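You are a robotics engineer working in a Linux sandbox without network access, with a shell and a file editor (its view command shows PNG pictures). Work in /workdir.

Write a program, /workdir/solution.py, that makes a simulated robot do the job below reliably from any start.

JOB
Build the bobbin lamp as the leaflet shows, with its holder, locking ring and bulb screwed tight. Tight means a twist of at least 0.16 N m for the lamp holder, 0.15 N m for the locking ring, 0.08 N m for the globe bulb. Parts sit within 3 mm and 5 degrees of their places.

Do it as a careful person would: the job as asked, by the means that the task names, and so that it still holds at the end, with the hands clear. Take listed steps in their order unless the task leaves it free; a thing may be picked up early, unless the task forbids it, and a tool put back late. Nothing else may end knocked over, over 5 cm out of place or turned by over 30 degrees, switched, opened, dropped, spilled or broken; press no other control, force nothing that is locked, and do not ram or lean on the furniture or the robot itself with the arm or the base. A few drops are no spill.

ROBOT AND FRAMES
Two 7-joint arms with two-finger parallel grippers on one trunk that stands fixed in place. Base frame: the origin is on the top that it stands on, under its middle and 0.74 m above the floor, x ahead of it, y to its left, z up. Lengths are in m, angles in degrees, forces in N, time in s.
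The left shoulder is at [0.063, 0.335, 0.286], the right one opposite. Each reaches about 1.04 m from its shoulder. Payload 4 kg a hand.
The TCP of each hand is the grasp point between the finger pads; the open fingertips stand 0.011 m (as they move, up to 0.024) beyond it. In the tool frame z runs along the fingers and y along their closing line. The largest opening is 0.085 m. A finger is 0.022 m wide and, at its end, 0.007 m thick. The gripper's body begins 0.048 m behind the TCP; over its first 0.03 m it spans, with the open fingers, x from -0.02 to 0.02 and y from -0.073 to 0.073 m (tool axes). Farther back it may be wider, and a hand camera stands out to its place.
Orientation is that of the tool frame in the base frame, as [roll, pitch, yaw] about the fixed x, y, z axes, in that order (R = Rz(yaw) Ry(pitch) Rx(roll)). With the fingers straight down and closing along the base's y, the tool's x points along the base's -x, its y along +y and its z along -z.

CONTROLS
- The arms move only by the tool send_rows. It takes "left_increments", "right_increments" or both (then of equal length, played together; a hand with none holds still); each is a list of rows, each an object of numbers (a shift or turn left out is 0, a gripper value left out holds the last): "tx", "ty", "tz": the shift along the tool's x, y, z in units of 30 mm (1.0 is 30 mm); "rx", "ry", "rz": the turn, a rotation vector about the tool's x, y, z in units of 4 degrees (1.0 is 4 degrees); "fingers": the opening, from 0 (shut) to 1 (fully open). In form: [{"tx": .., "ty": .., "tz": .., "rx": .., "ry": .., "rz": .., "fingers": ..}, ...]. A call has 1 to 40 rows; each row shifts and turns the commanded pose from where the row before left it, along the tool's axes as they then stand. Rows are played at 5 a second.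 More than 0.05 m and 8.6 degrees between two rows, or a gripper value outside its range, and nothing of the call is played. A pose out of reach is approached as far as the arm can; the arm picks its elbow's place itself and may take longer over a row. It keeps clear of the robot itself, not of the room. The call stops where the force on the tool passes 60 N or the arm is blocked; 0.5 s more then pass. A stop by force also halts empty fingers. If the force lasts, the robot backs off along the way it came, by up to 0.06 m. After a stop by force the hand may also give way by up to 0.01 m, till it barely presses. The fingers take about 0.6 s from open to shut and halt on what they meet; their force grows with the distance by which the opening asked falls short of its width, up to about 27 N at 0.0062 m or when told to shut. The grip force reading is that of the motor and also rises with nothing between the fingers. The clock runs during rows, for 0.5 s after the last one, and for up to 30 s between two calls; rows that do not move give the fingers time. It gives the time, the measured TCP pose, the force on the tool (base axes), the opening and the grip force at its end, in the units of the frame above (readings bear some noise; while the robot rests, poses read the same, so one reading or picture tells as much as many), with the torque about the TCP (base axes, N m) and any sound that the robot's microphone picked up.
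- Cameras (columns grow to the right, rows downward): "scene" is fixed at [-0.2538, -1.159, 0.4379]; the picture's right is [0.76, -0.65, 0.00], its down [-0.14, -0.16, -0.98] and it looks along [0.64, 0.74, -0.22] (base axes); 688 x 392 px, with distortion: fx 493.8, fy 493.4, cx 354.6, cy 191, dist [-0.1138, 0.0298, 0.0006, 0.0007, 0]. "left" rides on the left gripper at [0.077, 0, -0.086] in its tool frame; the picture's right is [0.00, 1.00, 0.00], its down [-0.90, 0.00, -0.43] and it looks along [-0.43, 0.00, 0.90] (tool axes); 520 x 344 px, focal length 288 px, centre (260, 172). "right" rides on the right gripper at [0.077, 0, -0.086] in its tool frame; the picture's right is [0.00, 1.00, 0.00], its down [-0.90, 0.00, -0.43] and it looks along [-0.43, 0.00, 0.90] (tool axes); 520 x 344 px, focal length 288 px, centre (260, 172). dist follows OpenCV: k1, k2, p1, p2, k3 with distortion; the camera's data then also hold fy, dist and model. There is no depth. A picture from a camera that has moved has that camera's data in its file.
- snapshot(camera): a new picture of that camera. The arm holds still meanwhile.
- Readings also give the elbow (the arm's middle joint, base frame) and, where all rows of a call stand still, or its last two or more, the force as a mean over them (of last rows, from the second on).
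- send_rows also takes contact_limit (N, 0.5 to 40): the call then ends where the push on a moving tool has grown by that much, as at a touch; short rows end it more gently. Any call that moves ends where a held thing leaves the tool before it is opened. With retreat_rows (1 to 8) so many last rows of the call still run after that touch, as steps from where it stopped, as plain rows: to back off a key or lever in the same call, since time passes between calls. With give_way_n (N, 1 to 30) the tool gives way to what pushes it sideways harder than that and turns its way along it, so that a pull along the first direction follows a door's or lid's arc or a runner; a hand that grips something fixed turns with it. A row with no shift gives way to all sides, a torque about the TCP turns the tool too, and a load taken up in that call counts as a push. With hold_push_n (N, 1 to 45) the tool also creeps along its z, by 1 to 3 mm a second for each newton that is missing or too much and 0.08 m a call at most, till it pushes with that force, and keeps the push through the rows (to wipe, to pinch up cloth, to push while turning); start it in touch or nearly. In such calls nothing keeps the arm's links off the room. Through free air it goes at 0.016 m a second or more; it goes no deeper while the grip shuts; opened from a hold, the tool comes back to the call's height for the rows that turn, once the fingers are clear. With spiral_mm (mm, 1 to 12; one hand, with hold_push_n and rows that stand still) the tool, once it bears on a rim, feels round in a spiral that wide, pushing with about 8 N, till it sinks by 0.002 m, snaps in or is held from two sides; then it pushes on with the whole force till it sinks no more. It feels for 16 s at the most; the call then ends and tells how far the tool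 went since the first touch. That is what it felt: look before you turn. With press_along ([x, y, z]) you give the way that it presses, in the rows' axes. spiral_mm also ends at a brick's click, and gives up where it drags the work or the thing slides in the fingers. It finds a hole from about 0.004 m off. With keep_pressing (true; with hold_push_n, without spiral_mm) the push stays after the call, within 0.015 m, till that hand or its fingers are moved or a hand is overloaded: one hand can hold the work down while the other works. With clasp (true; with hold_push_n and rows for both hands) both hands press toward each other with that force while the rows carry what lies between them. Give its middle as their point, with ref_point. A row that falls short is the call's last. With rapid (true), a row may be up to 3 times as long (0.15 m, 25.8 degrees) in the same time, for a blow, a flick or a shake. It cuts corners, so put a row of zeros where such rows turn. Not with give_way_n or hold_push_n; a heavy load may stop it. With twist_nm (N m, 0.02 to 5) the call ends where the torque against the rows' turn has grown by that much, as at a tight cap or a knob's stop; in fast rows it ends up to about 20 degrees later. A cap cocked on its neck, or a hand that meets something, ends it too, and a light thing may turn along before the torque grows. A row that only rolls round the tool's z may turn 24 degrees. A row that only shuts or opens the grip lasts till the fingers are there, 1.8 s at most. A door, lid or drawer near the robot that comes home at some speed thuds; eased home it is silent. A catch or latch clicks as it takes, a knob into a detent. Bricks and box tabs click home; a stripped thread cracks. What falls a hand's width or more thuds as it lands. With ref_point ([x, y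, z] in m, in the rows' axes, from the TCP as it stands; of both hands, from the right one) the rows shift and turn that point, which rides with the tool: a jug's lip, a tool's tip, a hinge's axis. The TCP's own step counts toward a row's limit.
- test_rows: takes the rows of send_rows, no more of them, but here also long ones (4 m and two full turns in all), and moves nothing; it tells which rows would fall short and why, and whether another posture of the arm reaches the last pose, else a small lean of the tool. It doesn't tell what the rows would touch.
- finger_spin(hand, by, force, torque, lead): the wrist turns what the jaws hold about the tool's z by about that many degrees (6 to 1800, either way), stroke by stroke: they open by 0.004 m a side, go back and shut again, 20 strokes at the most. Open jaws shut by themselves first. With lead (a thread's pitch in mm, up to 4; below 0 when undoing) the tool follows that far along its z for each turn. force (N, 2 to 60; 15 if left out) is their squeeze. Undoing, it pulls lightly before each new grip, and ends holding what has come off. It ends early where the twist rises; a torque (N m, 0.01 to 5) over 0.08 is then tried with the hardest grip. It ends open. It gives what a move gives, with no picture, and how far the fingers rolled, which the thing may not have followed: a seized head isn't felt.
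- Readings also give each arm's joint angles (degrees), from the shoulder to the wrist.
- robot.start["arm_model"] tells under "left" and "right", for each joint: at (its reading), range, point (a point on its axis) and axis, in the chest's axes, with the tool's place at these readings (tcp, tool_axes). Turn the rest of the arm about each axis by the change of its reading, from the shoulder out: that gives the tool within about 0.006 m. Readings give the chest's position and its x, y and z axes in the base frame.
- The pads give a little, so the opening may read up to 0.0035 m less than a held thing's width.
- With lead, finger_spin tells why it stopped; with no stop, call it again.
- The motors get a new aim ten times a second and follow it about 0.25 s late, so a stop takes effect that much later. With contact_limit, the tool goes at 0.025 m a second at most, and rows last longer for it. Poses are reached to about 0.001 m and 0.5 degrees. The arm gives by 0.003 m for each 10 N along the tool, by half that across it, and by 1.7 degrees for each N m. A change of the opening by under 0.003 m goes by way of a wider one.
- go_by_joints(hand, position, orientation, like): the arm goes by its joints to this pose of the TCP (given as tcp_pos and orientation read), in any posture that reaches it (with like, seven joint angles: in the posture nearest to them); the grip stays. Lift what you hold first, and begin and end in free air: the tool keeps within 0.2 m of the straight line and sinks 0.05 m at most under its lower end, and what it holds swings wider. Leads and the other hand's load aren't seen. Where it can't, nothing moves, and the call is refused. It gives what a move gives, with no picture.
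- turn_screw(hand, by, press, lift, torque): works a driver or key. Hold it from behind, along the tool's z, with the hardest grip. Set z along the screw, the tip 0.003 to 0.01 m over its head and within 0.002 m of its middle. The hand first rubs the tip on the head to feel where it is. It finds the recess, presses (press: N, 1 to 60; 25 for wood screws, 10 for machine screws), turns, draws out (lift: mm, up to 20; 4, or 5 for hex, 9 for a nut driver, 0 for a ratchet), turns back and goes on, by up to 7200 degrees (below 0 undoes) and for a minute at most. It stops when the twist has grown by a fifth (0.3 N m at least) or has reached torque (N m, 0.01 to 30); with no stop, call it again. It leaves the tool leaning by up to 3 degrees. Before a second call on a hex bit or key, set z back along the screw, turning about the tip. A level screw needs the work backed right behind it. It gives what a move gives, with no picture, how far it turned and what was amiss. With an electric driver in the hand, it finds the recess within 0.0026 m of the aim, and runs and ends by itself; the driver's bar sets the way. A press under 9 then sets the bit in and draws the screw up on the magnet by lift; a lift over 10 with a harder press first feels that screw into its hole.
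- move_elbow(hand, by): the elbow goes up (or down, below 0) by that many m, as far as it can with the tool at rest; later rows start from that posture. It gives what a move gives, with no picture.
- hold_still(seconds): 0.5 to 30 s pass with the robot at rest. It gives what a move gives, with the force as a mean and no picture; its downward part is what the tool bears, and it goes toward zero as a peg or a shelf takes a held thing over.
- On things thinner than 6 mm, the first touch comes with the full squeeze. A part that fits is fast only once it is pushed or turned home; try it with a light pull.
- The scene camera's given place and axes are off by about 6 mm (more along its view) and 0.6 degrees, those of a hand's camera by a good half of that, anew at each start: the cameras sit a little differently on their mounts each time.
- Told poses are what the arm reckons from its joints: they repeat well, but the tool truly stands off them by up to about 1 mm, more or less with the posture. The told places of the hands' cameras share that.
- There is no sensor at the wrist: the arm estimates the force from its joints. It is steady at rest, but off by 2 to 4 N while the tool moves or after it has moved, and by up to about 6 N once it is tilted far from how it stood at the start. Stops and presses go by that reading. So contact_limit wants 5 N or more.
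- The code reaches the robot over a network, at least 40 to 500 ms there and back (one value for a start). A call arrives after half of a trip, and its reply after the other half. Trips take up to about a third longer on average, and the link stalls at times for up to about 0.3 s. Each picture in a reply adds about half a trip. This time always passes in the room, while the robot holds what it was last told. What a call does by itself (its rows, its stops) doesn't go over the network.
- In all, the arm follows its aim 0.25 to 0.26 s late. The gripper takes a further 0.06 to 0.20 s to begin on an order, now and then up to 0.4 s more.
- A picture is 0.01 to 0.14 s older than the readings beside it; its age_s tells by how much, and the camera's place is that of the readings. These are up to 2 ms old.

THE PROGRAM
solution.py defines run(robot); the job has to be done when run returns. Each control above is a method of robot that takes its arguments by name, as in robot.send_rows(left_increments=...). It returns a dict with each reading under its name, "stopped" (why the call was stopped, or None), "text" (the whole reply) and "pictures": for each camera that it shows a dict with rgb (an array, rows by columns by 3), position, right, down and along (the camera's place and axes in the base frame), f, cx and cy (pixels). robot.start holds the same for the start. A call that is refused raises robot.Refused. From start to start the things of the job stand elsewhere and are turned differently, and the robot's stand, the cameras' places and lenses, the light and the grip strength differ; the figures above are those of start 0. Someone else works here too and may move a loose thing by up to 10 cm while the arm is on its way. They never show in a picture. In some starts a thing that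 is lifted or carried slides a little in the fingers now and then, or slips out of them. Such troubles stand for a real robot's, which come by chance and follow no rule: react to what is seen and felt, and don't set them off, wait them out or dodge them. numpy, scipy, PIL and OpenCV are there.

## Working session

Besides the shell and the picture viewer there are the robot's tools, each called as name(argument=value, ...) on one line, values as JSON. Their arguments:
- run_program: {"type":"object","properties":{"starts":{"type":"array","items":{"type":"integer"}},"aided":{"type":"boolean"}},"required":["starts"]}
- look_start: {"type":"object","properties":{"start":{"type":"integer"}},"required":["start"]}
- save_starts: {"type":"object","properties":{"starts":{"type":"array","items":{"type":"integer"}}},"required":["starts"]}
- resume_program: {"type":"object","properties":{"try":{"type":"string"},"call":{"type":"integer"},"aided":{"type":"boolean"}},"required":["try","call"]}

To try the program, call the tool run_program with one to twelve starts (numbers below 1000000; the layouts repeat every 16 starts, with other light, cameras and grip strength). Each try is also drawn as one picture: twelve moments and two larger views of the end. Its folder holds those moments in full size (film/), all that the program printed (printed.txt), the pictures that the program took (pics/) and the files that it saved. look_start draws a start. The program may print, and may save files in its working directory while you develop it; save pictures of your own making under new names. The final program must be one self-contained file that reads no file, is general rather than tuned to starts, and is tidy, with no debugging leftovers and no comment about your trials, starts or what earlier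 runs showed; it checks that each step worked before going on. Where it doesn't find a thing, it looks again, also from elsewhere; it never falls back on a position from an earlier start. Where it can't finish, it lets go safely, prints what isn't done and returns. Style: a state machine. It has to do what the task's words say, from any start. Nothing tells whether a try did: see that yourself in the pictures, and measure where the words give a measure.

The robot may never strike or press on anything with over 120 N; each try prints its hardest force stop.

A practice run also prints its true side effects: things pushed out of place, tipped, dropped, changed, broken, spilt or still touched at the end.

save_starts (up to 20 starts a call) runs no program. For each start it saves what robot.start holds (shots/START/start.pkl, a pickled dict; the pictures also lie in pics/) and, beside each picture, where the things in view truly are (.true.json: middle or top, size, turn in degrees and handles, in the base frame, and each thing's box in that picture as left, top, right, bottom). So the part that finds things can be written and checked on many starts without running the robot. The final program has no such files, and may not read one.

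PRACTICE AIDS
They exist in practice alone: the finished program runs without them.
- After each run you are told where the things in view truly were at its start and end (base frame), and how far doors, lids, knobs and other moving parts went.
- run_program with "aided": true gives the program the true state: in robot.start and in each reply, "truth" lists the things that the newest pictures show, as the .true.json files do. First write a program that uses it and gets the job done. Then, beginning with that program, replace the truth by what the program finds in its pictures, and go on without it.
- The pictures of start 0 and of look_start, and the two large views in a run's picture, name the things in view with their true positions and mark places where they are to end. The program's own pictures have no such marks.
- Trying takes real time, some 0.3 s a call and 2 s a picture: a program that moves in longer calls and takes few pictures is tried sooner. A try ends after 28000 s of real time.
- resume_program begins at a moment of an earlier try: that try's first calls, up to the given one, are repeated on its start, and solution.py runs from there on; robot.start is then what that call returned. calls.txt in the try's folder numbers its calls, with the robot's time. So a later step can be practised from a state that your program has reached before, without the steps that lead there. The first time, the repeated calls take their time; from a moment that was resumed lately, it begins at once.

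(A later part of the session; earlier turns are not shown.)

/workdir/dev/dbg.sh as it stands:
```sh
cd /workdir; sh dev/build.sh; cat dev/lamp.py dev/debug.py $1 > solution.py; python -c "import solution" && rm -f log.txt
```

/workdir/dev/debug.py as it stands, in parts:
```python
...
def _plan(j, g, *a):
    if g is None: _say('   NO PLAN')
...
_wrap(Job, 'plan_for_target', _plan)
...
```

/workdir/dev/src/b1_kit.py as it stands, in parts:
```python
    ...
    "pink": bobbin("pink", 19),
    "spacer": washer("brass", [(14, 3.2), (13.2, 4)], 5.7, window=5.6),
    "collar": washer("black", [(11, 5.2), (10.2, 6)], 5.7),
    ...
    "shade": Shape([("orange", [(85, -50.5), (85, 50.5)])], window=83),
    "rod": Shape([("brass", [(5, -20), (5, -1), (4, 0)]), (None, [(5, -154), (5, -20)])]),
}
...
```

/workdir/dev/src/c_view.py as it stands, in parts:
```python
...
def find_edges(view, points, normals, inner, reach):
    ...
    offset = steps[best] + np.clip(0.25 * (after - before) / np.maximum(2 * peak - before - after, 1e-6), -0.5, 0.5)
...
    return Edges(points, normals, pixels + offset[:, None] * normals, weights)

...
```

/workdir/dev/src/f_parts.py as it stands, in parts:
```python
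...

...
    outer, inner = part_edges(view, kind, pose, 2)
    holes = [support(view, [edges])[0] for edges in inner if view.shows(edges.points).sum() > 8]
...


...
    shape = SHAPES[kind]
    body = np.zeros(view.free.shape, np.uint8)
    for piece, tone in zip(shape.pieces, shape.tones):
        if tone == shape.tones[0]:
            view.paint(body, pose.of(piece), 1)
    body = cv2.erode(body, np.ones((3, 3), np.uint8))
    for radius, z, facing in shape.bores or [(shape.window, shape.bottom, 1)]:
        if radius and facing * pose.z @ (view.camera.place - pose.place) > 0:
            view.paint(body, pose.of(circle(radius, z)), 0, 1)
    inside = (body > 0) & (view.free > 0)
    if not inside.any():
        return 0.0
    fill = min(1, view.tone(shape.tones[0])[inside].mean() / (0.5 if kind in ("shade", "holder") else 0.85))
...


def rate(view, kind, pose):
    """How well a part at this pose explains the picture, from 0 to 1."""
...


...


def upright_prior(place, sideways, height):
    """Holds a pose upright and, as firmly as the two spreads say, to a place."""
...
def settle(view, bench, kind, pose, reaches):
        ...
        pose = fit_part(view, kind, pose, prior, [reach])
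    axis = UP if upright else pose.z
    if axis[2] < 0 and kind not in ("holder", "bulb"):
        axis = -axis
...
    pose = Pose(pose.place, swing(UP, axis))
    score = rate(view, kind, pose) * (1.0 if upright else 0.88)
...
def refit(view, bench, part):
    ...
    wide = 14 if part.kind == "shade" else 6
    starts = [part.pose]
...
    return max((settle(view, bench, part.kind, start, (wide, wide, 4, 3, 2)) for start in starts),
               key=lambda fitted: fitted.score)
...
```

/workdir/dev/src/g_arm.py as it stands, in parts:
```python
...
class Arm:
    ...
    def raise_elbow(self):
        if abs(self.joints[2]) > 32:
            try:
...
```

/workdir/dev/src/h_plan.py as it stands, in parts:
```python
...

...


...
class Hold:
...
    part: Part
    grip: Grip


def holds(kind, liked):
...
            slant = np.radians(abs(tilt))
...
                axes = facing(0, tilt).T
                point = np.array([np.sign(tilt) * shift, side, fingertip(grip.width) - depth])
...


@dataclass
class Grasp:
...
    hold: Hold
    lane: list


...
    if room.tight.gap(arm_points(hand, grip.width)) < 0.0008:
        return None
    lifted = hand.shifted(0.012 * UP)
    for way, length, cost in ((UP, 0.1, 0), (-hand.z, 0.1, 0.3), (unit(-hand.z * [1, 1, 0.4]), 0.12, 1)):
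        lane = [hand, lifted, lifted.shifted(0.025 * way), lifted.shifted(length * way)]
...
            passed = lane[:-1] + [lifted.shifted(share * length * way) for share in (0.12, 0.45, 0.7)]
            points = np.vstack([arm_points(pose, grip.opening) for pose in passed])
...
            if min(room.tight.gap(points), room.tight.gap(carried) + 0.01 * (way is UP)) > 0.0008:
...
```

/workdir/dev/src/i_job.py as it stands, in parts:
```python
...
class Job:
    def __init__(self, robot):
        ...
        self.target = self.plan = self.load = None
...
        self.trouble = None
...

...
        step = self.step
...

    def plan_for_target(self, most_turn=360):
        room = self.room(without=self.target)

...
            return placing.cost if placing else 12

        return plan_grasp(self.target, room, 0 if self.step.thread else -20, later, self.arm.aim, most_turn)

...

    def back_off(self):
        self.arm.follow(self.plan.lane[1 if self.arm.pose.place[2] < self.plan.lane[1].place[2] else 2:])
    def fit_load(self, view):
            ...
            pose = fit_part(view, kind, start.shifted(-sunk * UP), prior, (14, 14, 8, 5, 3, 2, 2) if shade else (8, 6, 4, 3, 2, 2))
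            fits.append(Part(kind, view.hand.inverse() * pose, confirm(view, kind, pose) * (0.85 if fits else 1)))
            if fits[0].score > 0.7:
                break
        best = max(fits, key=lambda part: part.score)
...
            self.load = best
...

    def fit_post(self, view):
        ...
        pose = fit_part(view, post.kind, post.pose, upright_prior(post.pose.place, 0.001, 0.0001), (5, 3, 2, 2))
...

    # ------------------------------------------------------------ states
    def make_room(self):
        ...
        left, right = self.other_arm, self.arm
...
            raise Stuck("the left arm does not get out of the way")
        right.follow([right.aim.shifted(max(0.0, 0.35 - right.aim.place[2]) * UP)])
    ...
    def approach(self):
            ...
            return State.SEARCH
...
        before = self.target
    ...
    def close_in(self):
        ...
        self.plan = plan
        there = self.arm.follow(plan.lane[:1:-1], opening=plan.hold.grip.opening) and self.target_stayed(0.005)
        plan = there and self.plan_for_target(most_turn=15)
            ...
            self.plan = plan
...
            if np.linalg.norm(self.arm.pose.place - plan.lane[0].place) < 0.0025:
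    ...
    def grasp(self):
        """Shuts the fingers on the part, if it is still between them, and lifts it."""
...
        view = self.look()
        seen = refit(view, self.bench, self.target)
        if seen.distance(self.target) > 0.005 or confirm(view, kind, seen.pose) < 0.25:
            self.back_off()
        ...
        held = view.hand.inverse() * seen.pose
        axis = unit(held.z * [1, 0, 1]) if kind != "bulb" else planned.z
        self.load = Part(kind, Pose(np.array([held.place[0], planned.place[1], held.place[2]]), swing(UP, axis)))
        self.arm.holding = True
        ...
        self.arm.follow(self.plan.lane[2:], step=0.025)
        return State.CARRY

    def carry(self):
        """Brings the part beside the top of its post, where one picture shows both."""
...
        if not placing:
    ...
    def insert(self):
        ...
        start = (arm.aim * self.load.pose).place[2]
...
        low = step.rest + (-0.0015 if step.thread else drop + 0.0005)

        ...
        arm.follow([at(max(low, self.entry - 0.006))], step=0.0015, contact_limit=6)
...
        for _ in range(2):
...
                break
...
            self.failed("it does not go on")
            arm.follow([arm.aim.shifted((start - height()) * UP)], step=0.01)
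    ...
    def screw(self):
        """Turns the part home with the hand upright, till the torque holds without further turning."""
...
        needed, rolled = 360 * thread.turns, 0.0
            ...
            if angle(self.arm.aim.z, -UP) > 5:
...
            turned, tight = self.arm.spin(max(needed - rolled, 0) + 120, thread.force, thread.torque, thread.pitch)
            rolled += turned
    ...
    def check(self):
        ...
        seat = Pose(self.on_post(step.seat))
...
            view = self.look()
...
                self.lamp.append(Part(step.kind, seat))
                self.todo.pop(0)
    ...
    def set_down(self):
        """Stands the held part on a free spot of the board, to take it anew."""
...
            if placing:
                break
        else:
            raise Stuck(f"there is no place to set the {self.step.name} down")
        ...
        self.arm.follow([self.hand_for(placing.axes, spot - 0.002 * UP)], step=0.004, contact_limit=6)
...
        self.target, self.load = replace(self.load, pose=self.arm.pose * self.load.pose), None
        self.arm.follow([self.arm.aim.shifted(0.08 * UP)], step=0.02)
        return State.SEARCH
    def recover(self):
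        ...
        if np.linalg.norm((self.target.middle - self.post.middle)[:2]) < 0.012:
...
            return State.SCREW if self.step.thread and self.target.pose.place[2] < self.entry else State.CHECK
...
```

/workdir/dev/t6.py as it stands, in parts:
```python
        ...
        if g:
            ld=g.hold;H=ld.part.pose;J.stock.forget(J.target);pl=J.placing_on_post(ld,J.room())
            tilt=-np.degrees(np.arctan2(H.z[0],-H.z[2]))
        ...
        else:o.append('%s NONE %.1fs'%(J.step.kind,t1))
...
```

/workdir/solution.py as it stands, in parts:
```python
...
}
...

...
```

View /workdir/pics/a.png

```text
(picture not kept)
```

```bash
cd /workdir; python - <<'E'
def edit(p,*pairs):
    s=open(p).read()
    for a,b in pairs:
        assert s.count(a)==1,(p,a,s.count(a))
        s=s.replace(a,b)
    open(p,'w').write(s)
edit('dev/src/c_view.py',('''    weights = np.minimum(peak / 0.05, 1) * view.shows(points)
''','''    contrast = slope[np.arange(len(best)), best]
    weights = np.maximum(np.minimum(peak / 0.05, 1), np.clip(contrast / 0.1 - 0.25, 0, 0.6)) * view.shows(points)
'''))
edit('dev/src/b1_kit.py',('''[(14, 3.2), (13.2, 4)], 5.7),''','''[(14, 3.2), (13.2, 4)], 5.7, window=5.6),'''),
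('''[(5, -20), (5, -1), (4, 0)]), (None, [(5, -150), (5, -20)])]''','''[(5, -20), (5, -1), (4, 0)]), (None, [(5, -154), (5, -20)])]'''))
s=open('dev/src/f_parts.py').read()
a=s.index('def rate(');b=s.index('def upright_prior')
s=s[:a]+'''def edge_support(view, kind, pose):
    """The support for a part's outline, the share of it that is visible, and the support for its hole, if that shows."""
    outer, inner = part_edges(view, kind, pose, 2)
    holes = [support(view, [edges])[0] for edges in inner if view.shows(edges.points).sum() > 8]
    return *support(view, outer), max(holes, default=None)


def filling(view, kind, pose):
    """How well the colour within a part's outline fits it, from 0 to 1."""
    shape = SHAPES[kind]
    body = np.zeros(view.free.shape, np.uint8)
    for piece, tone in zip(shape.pieces, shape.tones):
        if tone == shape.tones[0]:
            view.paint(body, pose.of(piece), 1)
    body = cv2.erode(body, np.ones((3, 3), np.uint8))
    for radius, z, facing in shape.bores or [(shape.window, shape.bottom, 1)]:
        if radius and facing * pose.z @ (view.camera.place - pose.place) > 0:
            view.paint(body, pose.of(circle(radius, z)), 0, 1)
    inside = (body > 0) & (view.free > 0)
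    if not inside.any():
        return 0.0
    fill = min(1, view.tone(shape.tones[0])[inside].mean() / (0.5 if kind in ("shade", "holder") else 0.85))
    return fill * max(0.2, 1 - 20 * np.mean(view.hsv[..., 2][inside] < 0.7)) if kind == "bulb" else fill


def rate(view, kind, pose):
    """How well a part at this pose explains the picture, from 0 to 1."""
    score, visible, hole = edge_support(view, kind, pose)
    holed = {"collar": 0.4, "ring": 0.4, "bulb": 0.8}.get(kind, 0.7) if hole is None else 0.35 + 0.65 * hole
    return score * holed * filling(view, kind, pose) * min(1, visible / (0.35 if kind == "shade" else 0.6))


def confirm(view, kind, pose):
    """How well the edges alone bear out a part that is expected here and may be shaded or half hidden."""
    score, visible, hole = edge_support(view, kind, pose)
    score *= min(1, visible / 0.3)
    return score if hole is None else (score + hole) / 2


'''+s[b:]
open('dev/src/f_parts.py','w').write(s)
edit('dev/src/f_parts.py',('''    axis = UP if upright else pose.z
    if axis[2] < 0 and kind not in ("holder", "bulb"):
        axis = -axis
''','''    axis = UP if upright else pose.z
    if axis[2] < 0 and kind not in ("holder", "bulb"):
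        axis = -axis
    if not upright and angle(axis, UP) < (0.9 if kind == "shade" else 10):
        return settle(view, bench, kind, Pose(pose.place), reaches[-2:])
'''),
('''    starts = [part.pose] + [Pose(part.pose.place, swing(UP, axis)) for axis in (UP, [0.05, 0, 1])
                            if angle(part.pose.z, UP) < 15 and angle(axis, part.pose.z) > 0.5]
''','''    starts = [part.pose]
    if part.kind == "shade" and angle(part.pose.z, UP) < 1:
        starts.append(Pose(part.pose.place, about_y(3)))
'''))
edit('dev/src/g_arm.py',('abs(self.joints[2]) > 15','abs(self.joints[2]) > 32'))
edit('dev/src/h_plan.py',
('''GRIPS = {kind: Grip(2 * SHAPES[kind].radius, (0.0065, 0.004)) for kind in ("blue", "cream", "red", "green", "pink")}
GRIPS.update(spacer=Grip(0.028, (0.005, 0.0025)), collar=Grip(0.022, (0.004, 0.002)), ring=Grip(0.042, (0.0035, 0.002)),
             holder=Grip(0.028, (0.009, 0.005), height=0.016, room=0.011), bulb=Grip(0.045, (0.009, 0.006)),
             shade=Grip(0.005, (0.016,), height=0.0505, sides=(-0.084, 0.084), play=0.03))
''','''GRIPS = {kind: [Grip(2 * SHAPES[kind].radius, (0.0065, 0.004))] for kind in ("blue", "cream", "red", "green", "pink")}
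GRIPS.update(spacer=[Grip(0.028, (0.005, 0.0025))], collar=[Grip(0.022, (0.004, 0.002))],
             ring=[Grip(0.042, (0.0035, 0.002))], bulb=[Grip(0.045, (0.009, 0.006))],
             holder=[Grip(0.028, (0.009, 0.005), height=0.016, room=0.011), Grip(0.038, (0.007, 0.005), height=-0.0045)],
             shade=[Grip(0.005, (0.016,), height=0.0505, sides=(-0.084, 0.084), play=0.03)])
'''))
s=open('dev/src/h_plan.py').read()
a=s.index('def holds(')
s=s[:a]+'''@dataclass(eq=False)
class Hold:
    """A part in the fingers: its pose in the tool's frame, and the grip."""
    part: Part
    grip: Grip


def holds(kind, liked):
    """The ways to hold a part, each with a cost; 'liked' is the best tilt of the fingers to its axis."""
    most = 120 if kind in ("holder", "bulb") else 70
    for rank, grip in enumerate(GRIPS[kind]):
        for tilt, depth, shift, side in product(range(-most, most + 1, 10), grip.depths, (0, 0.003, 0.006), grip.sides):
            slant = np.radians(abs(tilt))
            lowest = max(depth * np.cos(slant), -SHAPES[kind].radius * np.cos(slant)) + (0.011 - shift) * np.sin(slant)
            if (tilt or not shift) and lowest < grip.room:
                axes = facing(0, tilt).T
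                point = np.array([np.sign(tilt) * shift, side, fingertip(grip.width) - depth])
                cost = rank + abs(tilt - liked) / 12 + (depth < grip.depths[0]) + shift / 0.006
                yield Hold(Part(kind, Pose(point - grip.height * axes[:, 2], axes)), grip), cost


@dataclass
class Grasp:
    """A hold, and the hand's poses from where it takes it up to where it can travel."""
    hold: Hold
    lane: list


def lane_to(hand, hold, room):
    """A free way down to a grasp, straight or slanting, and its cost; None where there is none."""
    grip = hold.grip
    if room.tight.gap(arm_points(hand, grip.width)) < 0.0008:
        return None
    lifted = hand.shifted(0.012 * UP)
    for way, length, cost in ((UP, 0.1, 0), (-hand.z, 0.1, 0.3), (unit(-hand.z * [1, 1, 0.4]), 0.12, 1)):
        lane = [hand, lifted, lifted.shifted(0.025 * way), lifted.shifted(length * way)]
        if room.admits(lane[-1], grip.opening, hold.part):
            passed = lane[:-1] + [lifted.shifted(share * length * way) for share in (0.12, 0.45, 0.7)]
            points = np.vstack([arm_points(pose, grip.opening) for pose in passed])
            carried = np.vstack([arm_points(pose, grip.width, hold.part) for pose in passed[2:]])
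            if min(room.tight.gap(points), room.tight.gap(carried) + 0.01 * (way is UP)) > 0.0008:
                return lane, cost + strain(lane[-1]) / 4 + 2 * (room.roomy.gap(points) < 0)
    return None


def plan_grasp(part, room, liked, later, present, most_turn):
    """The best free grasp of a part, or None. later(hold) is the cost that a hold brings on afterwards."""
    choices = []
    turned = [part.pose * Pose(np.zeros(3), about_z(heading)) for heading in range(0, 360, 10)]
    for hold, cost in holds(part.kind, liked):
        back = hold.part.pose.inverse()
        for hand in (pose * back for pose in turned):
            if hand.z[2] < -0.4 and turn_between(present, hand) < most_turn:
                choices.append((cost + strain(hand) + turn_between(present, hand) / 150, hand, hold))
    best, least, afterwards = None, np.inf, {}
    for cost, hand, hold in sorted(choices, key=lambda choice: choice[0]):
        if cost >= least:
            break
        free = cost + afterwards.get(hold, 0) < least and lane_to(hand, hold, room)
        if free:
            if hold not in afterwards:
                afterwards[hold] = later(hold)
            if cost + free[1] + afterwards[hold] < least:
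                best, least = Grasp(hold, free[0]), cost + free[1] + afterwards[hold]
    return best


def shortfall(hand, grip, room):
    """How much higher than this the hand has to stay, shut or opened."""
    return max(0.0, 0.001 - room.tight.gap(np.vstack([arm_points(hand, width) for width in (grip.width, grip.opening)])))


@dataclass
class Placing:
    """The hand's axes for setting a part down, and how awkward that is."""
    axes: np.ndarray
    cost: float


def plan_placing(hold, goal, top, room, most_drop):
    """The best way to lower a held part from the height 'top' to a pose, turned any way about the vertical, or None."""
    best = None
    for heading in range(0, 360, 15):
        hand = Pose(goal.place, about_z(heading) @ goal.axes) * hold.part.pose.inverse()
        cost = strain(hand.shifted((top - goal.place[2]) * UP))
        if cost < (best.cost if best else np.inf):
            drop = shortfall(hand, hold.grip, room)
            cost += strain(hand.shifted(drop * UP)) + max(0, drop - 0.045) / 0.012
            if drop <= most_drop and cost < (best.cost if best else np.inf):
                best = Placing(hand.axes, cost)
    return best
'''
open('dev/src/h_plan.py','w').write(s)
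s=open('dev/src/i_job.py').read()
a=s.index('    def placing_on_post');b=s.index('    def back_off')
s=s[:a]+'''    def placing_on_post(self, hold, room):
        step = self.step
        slides_down = step.post == "rod" and not step.thread
        return plan_placing(hold, Pose(self.on_post(step.rest)), self.lamp_top + 0.02 - hold.part.shape.bottom, room,
                            self.entry - step.rest - 0.008 if slides_down else 0.0)

    def plan_for_target(self, most_turn=360):
        room = self.room(without=self.target)

        def later(hold):
            placing = self.placing_on_post(hold, room)
            return placing.cost if placing else 12

        return plan_grasp(self.target, room, 0 if self.step.thread else -20, later, self.arm.aim, most_turn)

    def move_lamp(self, shift):
        self.lamp = [replace(part, pose=part.pose.shifted(shift * [1, 1, 0])) for part in self.lamp]

'''+s[b:]
open('dev/src/i_job.py','w').write(s)
edit('dev/src/i_job.py',
('''rate(view, kind, pose, 0.3) * (0.9 if fits else 1)))
            if fits[0].score > 0.7:
                break
        best = max(fits, key=lambda part: part.score)
        if best.score > 0.2:
            self.load = best
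        return best.score > 0.2
''','''confirm(view, kind, pose) * (0.85 if fits else 1)))
            if fits[0].score > 0.7:
                break
        best = max(fits, key=lambda part: part.score)
        if best.score > 0.3:
            self.load = best
        return best.score > 0.3
'''),
('''        shift = (pose.place - post.pose.place) * [1, 1, 0]
        if np.linalg.norm(shift) < 0.004:
            self.lamp = [replace(part, pose=part.pose.shifted(shift)) for part in self.lamp]
''','''        if np.linalg.norm(pose.place - post.pose.place) < 0.004:
            self.move_lamp(pose.place - post.pose.place)
'''),
('''        if not left.follow([Pose(np.r_[left.aim.place[:2], LEFT_REST.place[2]], left.aim.axes), LEFT_REST]):
''','''        left.follow([LEFT_REST])
        if np.linalg.norm(left.pose.place - LEFT_REST.place) > 0.03:
'''),
("self.travel(self.plan.lane[-1], GRIPS[self.step.kind].opening)","self.travel(self.plan.lane[-1], self.plan.hold.grip.opening)"),
("self.arm.follow(plan.lane[:1:-1]) and","self.arm.follow(plan.lane[:1:-1], opening=plan.hold.grip.opening) and"),
("self.arm.follow(plan.lane[2::-1], step=0.005, contact_limit=8)","self.arm.follow(plan.lane[2::-1], step=0.005, opening=plan.hold.grip.opening, contact_limit=8)"),
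("grip, kind = GRIPS[self.step.kind], self.step.kind","grip, planned, kind = self.plan.hold.grip, self.plan.hold.part.pose, self.step.kind"),
("rate(view, kind, seen.pose, 0.3) < 0.15","confirm(view, kind, seen.pose) < 0.25"),
('''else self.plan.held.z''','''else planned.z'''),
('''self.plan.held.place[1]''','''planned.place[1]'''),
('''        self.misses = 0
        return State.CARRY
''','''        return State.CARRY
'''),
("self.tries = self.misses = self.states = 0","self.tries = self.states = 0"),
("placing = self.placing_on_post(self.load, self.room())","placing = self.placing_on_post(Hold(self.load, self.plan.hold.grip), self.room())"),
('''        grip = GRIPS[step.kind]
        seated = self.hand_for(axes, self.on_post(step.rest))
        drop = max(0.0, 0.001 - self.room().tight.gap(np.vstack([arm_points(seated, w) for w in (grip.width, grip.opening)])))
''','''        grip = self.plan.hold.grip
        drop = shortfall(self.hand_for(axes, self.on_post(step.rest)), grip, self.room())
'''),
('''        if height() > self.entry - 0.003 and self.misses:
            arm.feel_in(9)
            self.lamp = [replace(part, pose=part.pose.shifted((arm.pose.place - at(0).place) * [1, 1, 0] * (height() < self.entry - 0.003)))
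                         for part in self.lamp]
        for _ in range(3):
            if not low + 0.003 < height() < self.entry - 0.003 or arm.follow([at(low)], step=0.005, contact_limit=7):
                break
        if height() > (step.rest + 0.002 if step.thread else max(low + 0.003, self.entry - 0.008)):
            self.misses += 1
''','''        if height() > self.entry - 0.003:
            arm.feel_in(8)
        for _ in range(2):
            if not low + 0.002 < height() < self.entry - 0.003:
                break
            arm.follow([arm.aim.shifted((low - (arm.aim * self.load.pose).place[2]) * UP)], step=0.005, contact_limit=7)
        if height() > (step.rest + 0.002 if step.thread else max(low + 0.003, self.entry - 0.007)):
'''),
("thread, grip = self.step.thread, GRIPS[self.step.kind]","thread, grip = self.step.thread, GRIPS[self.step.kind][0]"),
('''                self.arm.follow([self.arm.aim.shifted(-0.02 * self.arm.aim.z), upright.shifted(0.02 * UP)], step=0.01)
            self.arm.follow([upright], step=0.005)
''','''                self.arm.follow([self.arm.aim.shifted(-0.025 * self.arm.aim.z), upright.shifted(0.025 * UP)], step=0.01)
            self.arm.follow([upright], step=0.005, opening=grip.opening)
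'''),
('''        for second in (False, True):
            if second:
                self.travel(vantage(seat.place, 0.24, self.room(), FULL_OPENING, slopes=(65, 55)) or OVERVIEW[1], FULL_OPENING)
            view = self.look()
            pose = fit_part(view, step.kind, seat, upright_prior(seat.place, 0.001, 0.004), (6, 4, 3, 2))
            if abs(pose.place[2] - step.seat) < 0.005 and rate(view, step.kind, pose, 0.4) > 0.2:
''','''        for headings in (None, (210, 180), (120, 150), (280, 250)):
            if headings:
                self.travel(vantage(seat.place, 0.24, self.room(), FULL_OPENING, headings, (65, 55)) or OVERVIEW[1], FULL_OPENING)
            view = self.look()
            pose = fit_part(view, step.kind, seat, upright_prior(seat.place, 0.002, 0.0005), (6, 4, 3, 2))
            outline_met = edge_support(view, step.kind, pose)[0]
            if np.linalg.norm(pose.place - seat.place) < 0.004 and outline_met > 0.45 and filling(view, step.kind, pose) > 0.2:
'''),
('''        room, shape = self.room(), self.load.shape
        here = (self.arm.aim * self.load.pose).place
        spots = [self.bench.board.of([x, y, BOARD_SIZE[2] - shape.bottom])
                 for x, y in product(np.arange(-0.3, 0.33, 0.02), np.arange(-0.11, 0.12, 0.02))]
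        free = [spot for spot in spots if np.linalg.norm((spot - self.post.middle)[:2]) > 0.15 + shape.radius
                and room.wide.floor.at(spot + np.vstack([circle(shape.radius * share) for share in (0, 0.5, 1)])).max() < 0.013]
        for spot in sorted(free, key=lambda each: np.linalg.norm(each - here) + abs(each[0] - 0.55)):
            placing = plan_placing(self.load, spot, spot[2] + 0.08, room, 0.002)
            if placing:
                break
''','''        room, shape, hold = self.room(), self.load.shape, Hold(self.load, self.plan.hold.grip)
        extent = max(shape.radius, -shape.bottom)
        footprint = np.vstack([circle(extent * share) for share in (0, 0.5, 1)])
        spots = [self.bench.board.of([x, y, 0]) for x, y in product(np.arange(-0.3, 0.33, 0.02), np.arange(-0.1, 0.11, 0.02))]
        free = [spot for spot in spots if np.linalg.norm((spot - self.post.middle)[:2]) > 0.14 + extent
                and room.wide.floor.at(spot + footprint).max() < BOARD_SIZE[2] + MM]
        free.sort(key=lambda spot: np.linalg.norm(spot - self.arm.aim.place) + 2 * abs(spot[0] - self.post.middle[0]))
        as_it_lay = self.plan.lane[0].axes @ self.load.pose.axes
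        for axes, spot in product((np.eye(3), as_it_lay), free[:60]):
            spot = np.r_[spot[:2], self.bench.resting(self.load.kind, Pose(spot, axes))]
            placing = plan_placing(hold, Pose(spot, axes), spot[2] + 0.08, room, 0.002)
            if placing:
                break
'''),
('''        self.arm.open(self.arm.opening + GRIPS[self.load.kind].play)
        self.target, self.load = Part(self.load.kind, Pose(spot)), None
''','''        self.arm.open(self.arm.opening + hold.grip.play)
        self.target, self.load = replace(self.load, pose=self.arm.pose * self.load.pose), None
'''),
("self.arm.open(GRIPS[self.step.kind].opening)","self.arm.open(self.plan.hold.grip.opening)"),
)
edit('dev/debug.py',("    elif j.plan is None or turn_between(j.plan.lane[0], g.lane[0]) > 5:\n        _say('   plan a%.0f roll%.0f held%s way%s' % (-np.degrees(np.arctan2(g.held.z[0], -g.held.z[2])), bearing(g.lane[0])[5], _v(g.held.place),",
"    elif j.plan is None or turn_between(j.plan.lane[0], g.lane[0]) > 5 or np.linalg.norm(j.plan.hold.part.pose.place - g.hold.part.pose.place) > 1e-4:\n        h = g.hold.part.pose\n        _say('   plan a%.0f roll%.0f held%s way%s' % (-np.degrees(np.arctan2(h.z[0], -h.z[2])), bearing(g.lane[0])[5], _v(h.place),"))
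edit('dev/t6.py',("ld=Part(J.step.kind,g.held);","ld=g.hold;H=ld.part.pose;"),("np.arctan2(g.held.z[0],-g.held.z[2])","np.arctan2(H.z[0],-H.z[2])"),("'d%.0f r%.0f'%(pl.drop*1e3,","'c%.0f r%.0f'%(pl.cost,"))
edit('dev/vw.py',("rate(v,J.load.kind,P,.3)","confirm(v,J.load.kind,P)"))
E
sh dev/build.sh; python dev/t6.py 29 17| tail -2; python dev/t4.py 16 18 23 | cut -c1-420
cat > dev/t8.py <<'E'
from vw import *
# post position: rod tip only against plinth edges only
for run in sys.argv[1:]:
    for e in load(run):
        if e['state']!='carry' or len(e['lamp'])>11: continue
        v=view(e);J=job(e);tr=[t for t in e['truth'] or [] if 'plinth' in t['name']]
        p0=J.post.pose.place.copy();J.fit_load(v);J.fit_post(v);p1=J.post.pose.place
        pl=J.bench.plinth
        for part in J.lamp: v.paint(v.free,part.pose.of(part.shape.skin),0,3)
        for reach in (5,3,2,2):
            ed=plinth_edges(v,pl,reach)
            mv=lambda s:pl.nudged(np.array([s[0],s[1],0,0,0,s[2]]))
            st=robust_step(lambda s:ed.misses(v.project((mv(s)*pl.inverse()).of(ed.points))),ed.weights,3,reach*.6,lambda s:s*[500,500,10]);pl=mv(st)
        t=np.array(tr[0]['centre'][:2]) if tr else np.array([.58,-.151])
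        print(run,e['n'],e['kind'],'true',t*1e3,'tip',((p1[:2]-t)*1e3).round(1),'plinth',((pl.place[:2]-t)*1e3).round(1),'n',int(ed.weights.sum()),'load %.2f'%J.load.score)
E
python dev/t8.py 020:17 020:22 | awk 'NR<=7||(NR>=14&&NR<=21)'
```

```text
17 blu a30 r-13 c1 r-64 0.4s | spa a-0 r-8 c2 r-4 0.4s | cre a-0 r-19 c1 r-4 0.2s | spa a-0 r-9 c0 r-4 0.2s | red a-20 r-70 c0 r-19 0.2s | spa a10 r-1 c0 r-4 0.2s | gre a-20 r-88 c0 r-4 0.2s | spa a20 r-14 c0 r41 0.3s | pin a-0 r-42 c0 r-4 0.3s | col a20 r-49 c0 r41 0.5s | hol a-0 r1 c0 r-4 0.5s | sha a-30 r-2 c0 r-4 0.4s | rin a20 r89 c1 r-79 0.8s | bul a30 r-68 c1 r-94 1.1s
29 blu a60 r-14 c1 r86 0.3s | spa a-0 r-8 c2 r11 0.4s | cre a-0 r-25 c1 r-4 0.3s | spa a-0 r-9 c0 r-4 0.2s | red a-20 r-70 c0 r-19 0.2s | spa a10 r-1 c0 r-4 0.2s | gre a-0 r-31 c0 r-4 0.2s | spa a20 r-14 c0 r41 0.2s | pin a10 r-12 c0 r-4 0.2s | col a-0 r-1 c0 r-4 0.2s | hol a90 r-122 c3 r-109 0.4s | sha a-30 r0 c0 r11 0.2s | rin a30 r-85 STAGE 0.5s | bul a10 r-86 c1 r-79 0.4s
017_start16 t 3.8 blu 0.77(-1,-1,-1|38/35) cre 0.72(-2,0,-0) red 0.81(-2,-1,-0) gre 0.76(-0,-1,-0) pin 0.59(-1,0,-0|53/53) spa 0.86(-1,-1,-0) spa 0.85(-1,-1,-0) spa 0.82(-1,-1,-0) spa 0.73(-1,-1,-0) col 0.75(-1,-2,-0) rin 0.79(-1,-1,-0) hol 0.75(-0,-1,-0) bul 0.78(-0,-0,-0) sha 0.60(-3,-2,2|0/5)
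017_start18 t 4.0 blu 0.81(-1,-1,-0) cre 0.51(-2,-2,-0) BAD:cream 0.32@0.78,-0.38|0 red 0.76(-0,-2,-0|32/27) gre 0.88(-1,-1,-0) pin 0.56(-2,-2,-0) spa 0.88(-0,-1,-0) spa 0.87(-0,-1,-0) spa 0.79(-1,-1,-0) spa 0.72(-1,-1,-0) col 0.58(-1,-1,-0) BAD:collar 0.13@0.61,-0.02|46 rin 0.60(-1,-2,-2|30/31) hol 0.82(0,-0,-0) bul 0.78(1,-2,-0) sha 0.68(0,-1,1)
017_start23 t 3.9 blu 0.75(0,0,-1|33/31) cre 0.50(-1,-1,-1|32/33) red 0.74(0,-0,-0|38/36) gre 0.93(-0,1,-0) pin 0.56(-1,-0,-0) spa 0.89(0,0,0) spa 0.82(0,0,-0) spa 0.81(0,0,-0) spa 0.75(1,0,-0) col 0.64(0,1,-0) rin 0.68(1,1,0) hol 0.82(0,1,-0) BAD:holder 0.39@0.39,-0.13|42 bul 0.78(1,1,-0) sha 0.64(1,1,1)
020:17 29 blue true [ 580. -151.] tip [-0.2 -0.3] plinth [ 0.  -1.1] n 11 load 0.78
020:17 48 spacer true [ 580. -151.] tip [ 0.6 -0.4] plinth [-0.2 -0.7] n 79 load 0.78
020:17 53 spacer true [ 580. -151.] tip [ 0.6 -0.3] plinth [-0.1 -0.7] n 77 load 0.90
020:17 77 spacer true [ 580. -151.] tip [-0.5 -2. ] plinth [ 0.1 -0.8] n 79 load 0.91
020:17 94 cream true [ 580. -151.] tip [ 1.  -0.6] plinth [ 0.2 -0.9] n 76 load 0.67
020:17 111 cream true [ 580. -151.] tip [ 0.9 -0.7] plinth [-0.2 -0.9] n 76 load 0.67
020:17 128 cream true [ 580. -151.] tip [ 1.  -0.9] plinth [ 0.1 -1.2] n 74 load 0.69
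020:22 29 blue true [ 580. -151.] tip [ 0.7 -0.7] plinth [ 1.5 -1.3] n 17 load 0.92
020:22 34 blue true [ 580. -151.] tip [ 0.  -0.6] plinth [ 0.8 -1.3] n 16 load 0.91
020:22 52 spacer true [ 580. -151.] tip [ 0.9 -1.1] plinth [ 1.3 -1.1] n 85 load 0.74
020:22 57 spacer true [ 580. -151.] tip [ 0.8 -1. ] plinth [ 1.1 -1.1] n 85 load 0.71
020:22 74 cream true [ 580. -151.] tip [ 1.5 -0.8] plinth [ 1.4 -0.9] n 83 load 0.70
020:22 91 cream true [ 580. -151.] tip [ 1.7 -0.9] plinth [ 1.5 -1.2] n 82 load 0.68
020:22 108 cream true [ 580. -151.] tip [ 1.3 -0.8] plinth [ 1.3 -1.1] n 81 load 0.71
020:22 125 cream true [ 580. -151.] tip [ 1.2 -0.7] plinth [ 1.1 -1. ] n 82 load 0.74
```

```bash
cd /workdir && ls dev dev/src && wc -l dev/src/*.py && cat dev/build.sh dev/dbg.sh && cat dev/debug.py
```

```text
dev:
base0.py
base1.py
build.sh
cstat.py
data.py
dbg.sh
debug.py
exp_top.py
lamp.py
mont.py
proto.py
src
t1.py
t2.py
t3.py
t4.py
t5.py
t6.py
t7.py
t8.py
tl.py
vw.py

dev/src:
a_core.py
b1_kit.py
b2_hand.py
c_view.py
d_bench.py
e_scene.py
f_parts.py
g_arm.py
h_plan.py
i_job.py
   90 dev/src/a_core.py
   54 dev/src/b1_kit.py
   22 dev/src/b2_hand.py
  163 dev/src/c_view.py
   94 dev/src/d_bench.py
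  113 dev/src/e_scene.py
  255 dev/src/f_parts.py
  127 dev/src/g_arm.py
  243 dev/src/h_plan.py
  474 dev/src/i_job.py
 1635 total
cd /workdir; cat $(ls dev/src/*.py | LC_ALL=C sort -t/ -k3) > dev/lamp.py
cd /workdir; sh dev/build.sh; cat dev/lamp.py dev/debug.py $1 > solution.py; python -c "import solution" && rm -f log.txt


# ======== debug wrapper (never part of the final program)
import pickle as _pk, time as _time, traceback as _tb
_LOG = open("log.txt", "w", buffering=1)
_NAME = {0.052: 'blue', 0.048: 'cream', 0.044: 'red', 0.041: 'green', 0.037: 'pink'}
_D = dict(clock=0.0, truth=None, n=0, views=[], state='', job=None, last=None)
def _kind(t):
    n = t['name']
    if 'bobbin' in n: return _NAME.get(t['size'][0], n)
    return {'brass spacer': 'spacer', 'neck collar': 'collar', 'leaf shade': 'shade', 'lamp holder': 'holder', 'locking ring': 'ring', 'globe bulb': 'bulb', 'lamp plinth': 'plinth'}.get(n, n)
def _say(*a): print('%5.0f' % _D['clock'], *a, file=_LOG)
def _v(x, k=1e3, d=1): return '(' + ','.join('%.*f' % (d, k * y) for y in x) + ')'
def _true(kind, place):
    ts = [t for t in _D['truth'] or [] if _kind(t) == kind]
    return min(ts, key=lambda t: np.linalg.norm(np.array(t['centre']) - place), default=None)
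def _err(kind, pose):
    c = pose.of([0, 0, -0.015 if kind == 'bulb' else 0]); t = _true(kind, c)
    return '' if t is None else 'err%s tilt %.0f/%d' % (_v(c - t['centre']), angle(pose.z, UP), t['tilt'])
class _Robot:
    def __init__(s, r): s.r = r; s.start = r.start; s.Refused = r.Refused
    def __getattr__(s, name):
        def call(**k):
            try: o = getattr(s.r, name)(**k)
            except s.r.Refused as e:
                _say('   REFUSED', name, str(e)[:200]); raise
            _D['n'] += 1; _D['clock'] = o.get('clock', _D['clock'])
            if name == 'snapshot': _D['truth'] = o.get('truth'); _D['pic'] = o['pictures']['right']
            else:
                _D['last'] = o
                ex = [l for l in o['text'].split('\n') if not l.startswith(('left_', 'right_', 'chest', 'clock', 'stops so', 'right joints allow', 'left joints allow'))]
                ex = ' '.join(ex).replace('stopped: None', '').strip()
                if o.get('stopped') or 'reach' in ex or 'heard' in ex or name != 'send_rows' or 'spiral_mm' in k or 'left_increments' in k:
                    _say('   #%d %s' % (_D['n'], name), _v(o['right_tcp_pos']), 'F', _v(o['right_contact_force'], 1), 'w%.1f' % (o['right_gripper_width'] * 1e3), 'q', _v(o['right_joint angles'], 1, 0), ex[:330], o['left_elbow'] if 'left_increments' in k else '')
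            return o
        return call
def _wrap(cls, name, after, before=None):
    f = getattr(cls, name)
    def g(self, *a, **k):
        if before: before(self)
        r = f(self, *a, **k); after(self, r, *a); return r
    setattr(cls, name, g)
def _enter(st):
    def b(j):
        _D['state'] = st; _D['job'] = j
        _say('%s %s #%d' % (st.upper(), j.step.kind if j.todo else '', _D['n']), 'q3=%.0f' % j.arm.joints[2] if abs(j.arm.joints[2]) > 8 else '')
    return b
for _s in State:
    if _s is not State.END: _wrap(Job, _s.name.lower(), lambda *a: None, _enter(_s.name.lower()))
def _look(j, v):
    _D['views'].append(dict(n=_D['n'], state=_D['state'], pic=_D['pic'], hand=(v.hand.place, v.hand.axes), opening=v.opening, mount=j.mount, gains=j.gains, truth=_D['truth'],
        kind=j.step.kind if j.todo else None, load=j.load and (j.load.kind, j.load.pose.place, j.load.pose.axes), target=j.target and (j.target.kind, j.target.pose.place, j.target.pose.axes),
        lamp=[(p.kind, p.pose.place) for p in j.lamp], bench=j.bench and (j.bench.board.place, j.bench.board.axes, j.bench.plinth.place, j.bench.plinth.axes, j.bench.leaflet)))
_wrap(Job, 'look', _look)
_wrap(Job, 'failed', lambda j, r, w: None, None)
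_f = Job.failed
def _failed(j, w): _say('  !! FAILED', w); _f(j, w)
Job.failed = _failed
_wrap(Job, 'survey', lambda j, r: _say('   mount', _v(j.mount), 'plinth', _v(j.bench.plinth.place), ' '.join('%s:%.2f' % (p.kind[:3], p.score) for p in j.stock.parts)))
_wrap(Job, 'target_stayed', lambda j, r, l: _say('   #%d seen' % _D['n'], r, _v(j.target.pose.place, 1e3, 0), 's%.2f' % j.target.score, _err(j.target.kind, j.target.pose)))
def _plan(j, g, *a):
    if g is None: _say('   NO PLAN')
    elif j.plan is None or turn_between(j.plan.lane[0], g.lane[0]) > 5 or np.linalg.norm(j.plan.hold.part.pose.place - g.hold.part.pose.place) > 1e-4:
        h = g.hold.part.pose
        _say('   plan a%.0f roll%.0f held%s way%s' % (-np.degrees(np.arctan2(h.z[0], -h.z[2])), bearing(g.lane[0])[5], _v(h.place), _v(unit(g.lane[-1].place - g.lane[1].place), 1)))
_wrap(Job, 'plan_for_target', _plan)
_wrap(Job, 'fit_load', lambda j, r, v: _say('   #%d load' % _D['n'], r, 's%.2f' % j.load.score, _v(j.load.pose.place), 'a%.0f' % -np.degrees(np.arctan2(j.load.pose.z[0], -j.load.pose.z[2])), _err(j.load.kind, v.hand * j.load.pose), 'w%.1f' % (v.opening * 1e3)))
def _post(j, r, v):
    t = _true('plinth' if j.step.post == 'rod' else 'holder', j.post.pose.place)
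    _say('   post', _v(j.post.pose.place[:2]), 'err' + _v(j.post.pose.place[:2] - t['centre'][:2]) if t else '')
_wrap(Job, 'fit_post', _post)
_wrap(Arm, 'shut', lambda a, r: _say('   shut w%.1f' % (a.opening * 1e3), 'off', _v(a.pose.place - a.aim.place)))
def _open(a):
    j = _D['job']
    if j.load: _say('   open at z%.1f' % (1e3 * (a.pose * j.load.pose).place[2]), 'off', _v(a.pose.place - a.aim.place), 'F', _v(_D['last']['right_contact_force'], 1))
_wrap(Arm, 'open', lambda *a: None, _open)
def run(robot):
    t0 = _time.time()
    try:
        Job(_Robot(robot)).run()
    except Exception:
        _say(_tb.format_exc()); print(_tb.format_exc()[-600:])
    _say('real %.0f s, cpu %.0f s' % (_time.time() - t0, _time.process_time()))
    _pk.dump(_D['views'], open('views.pkl', 'wb'))
```

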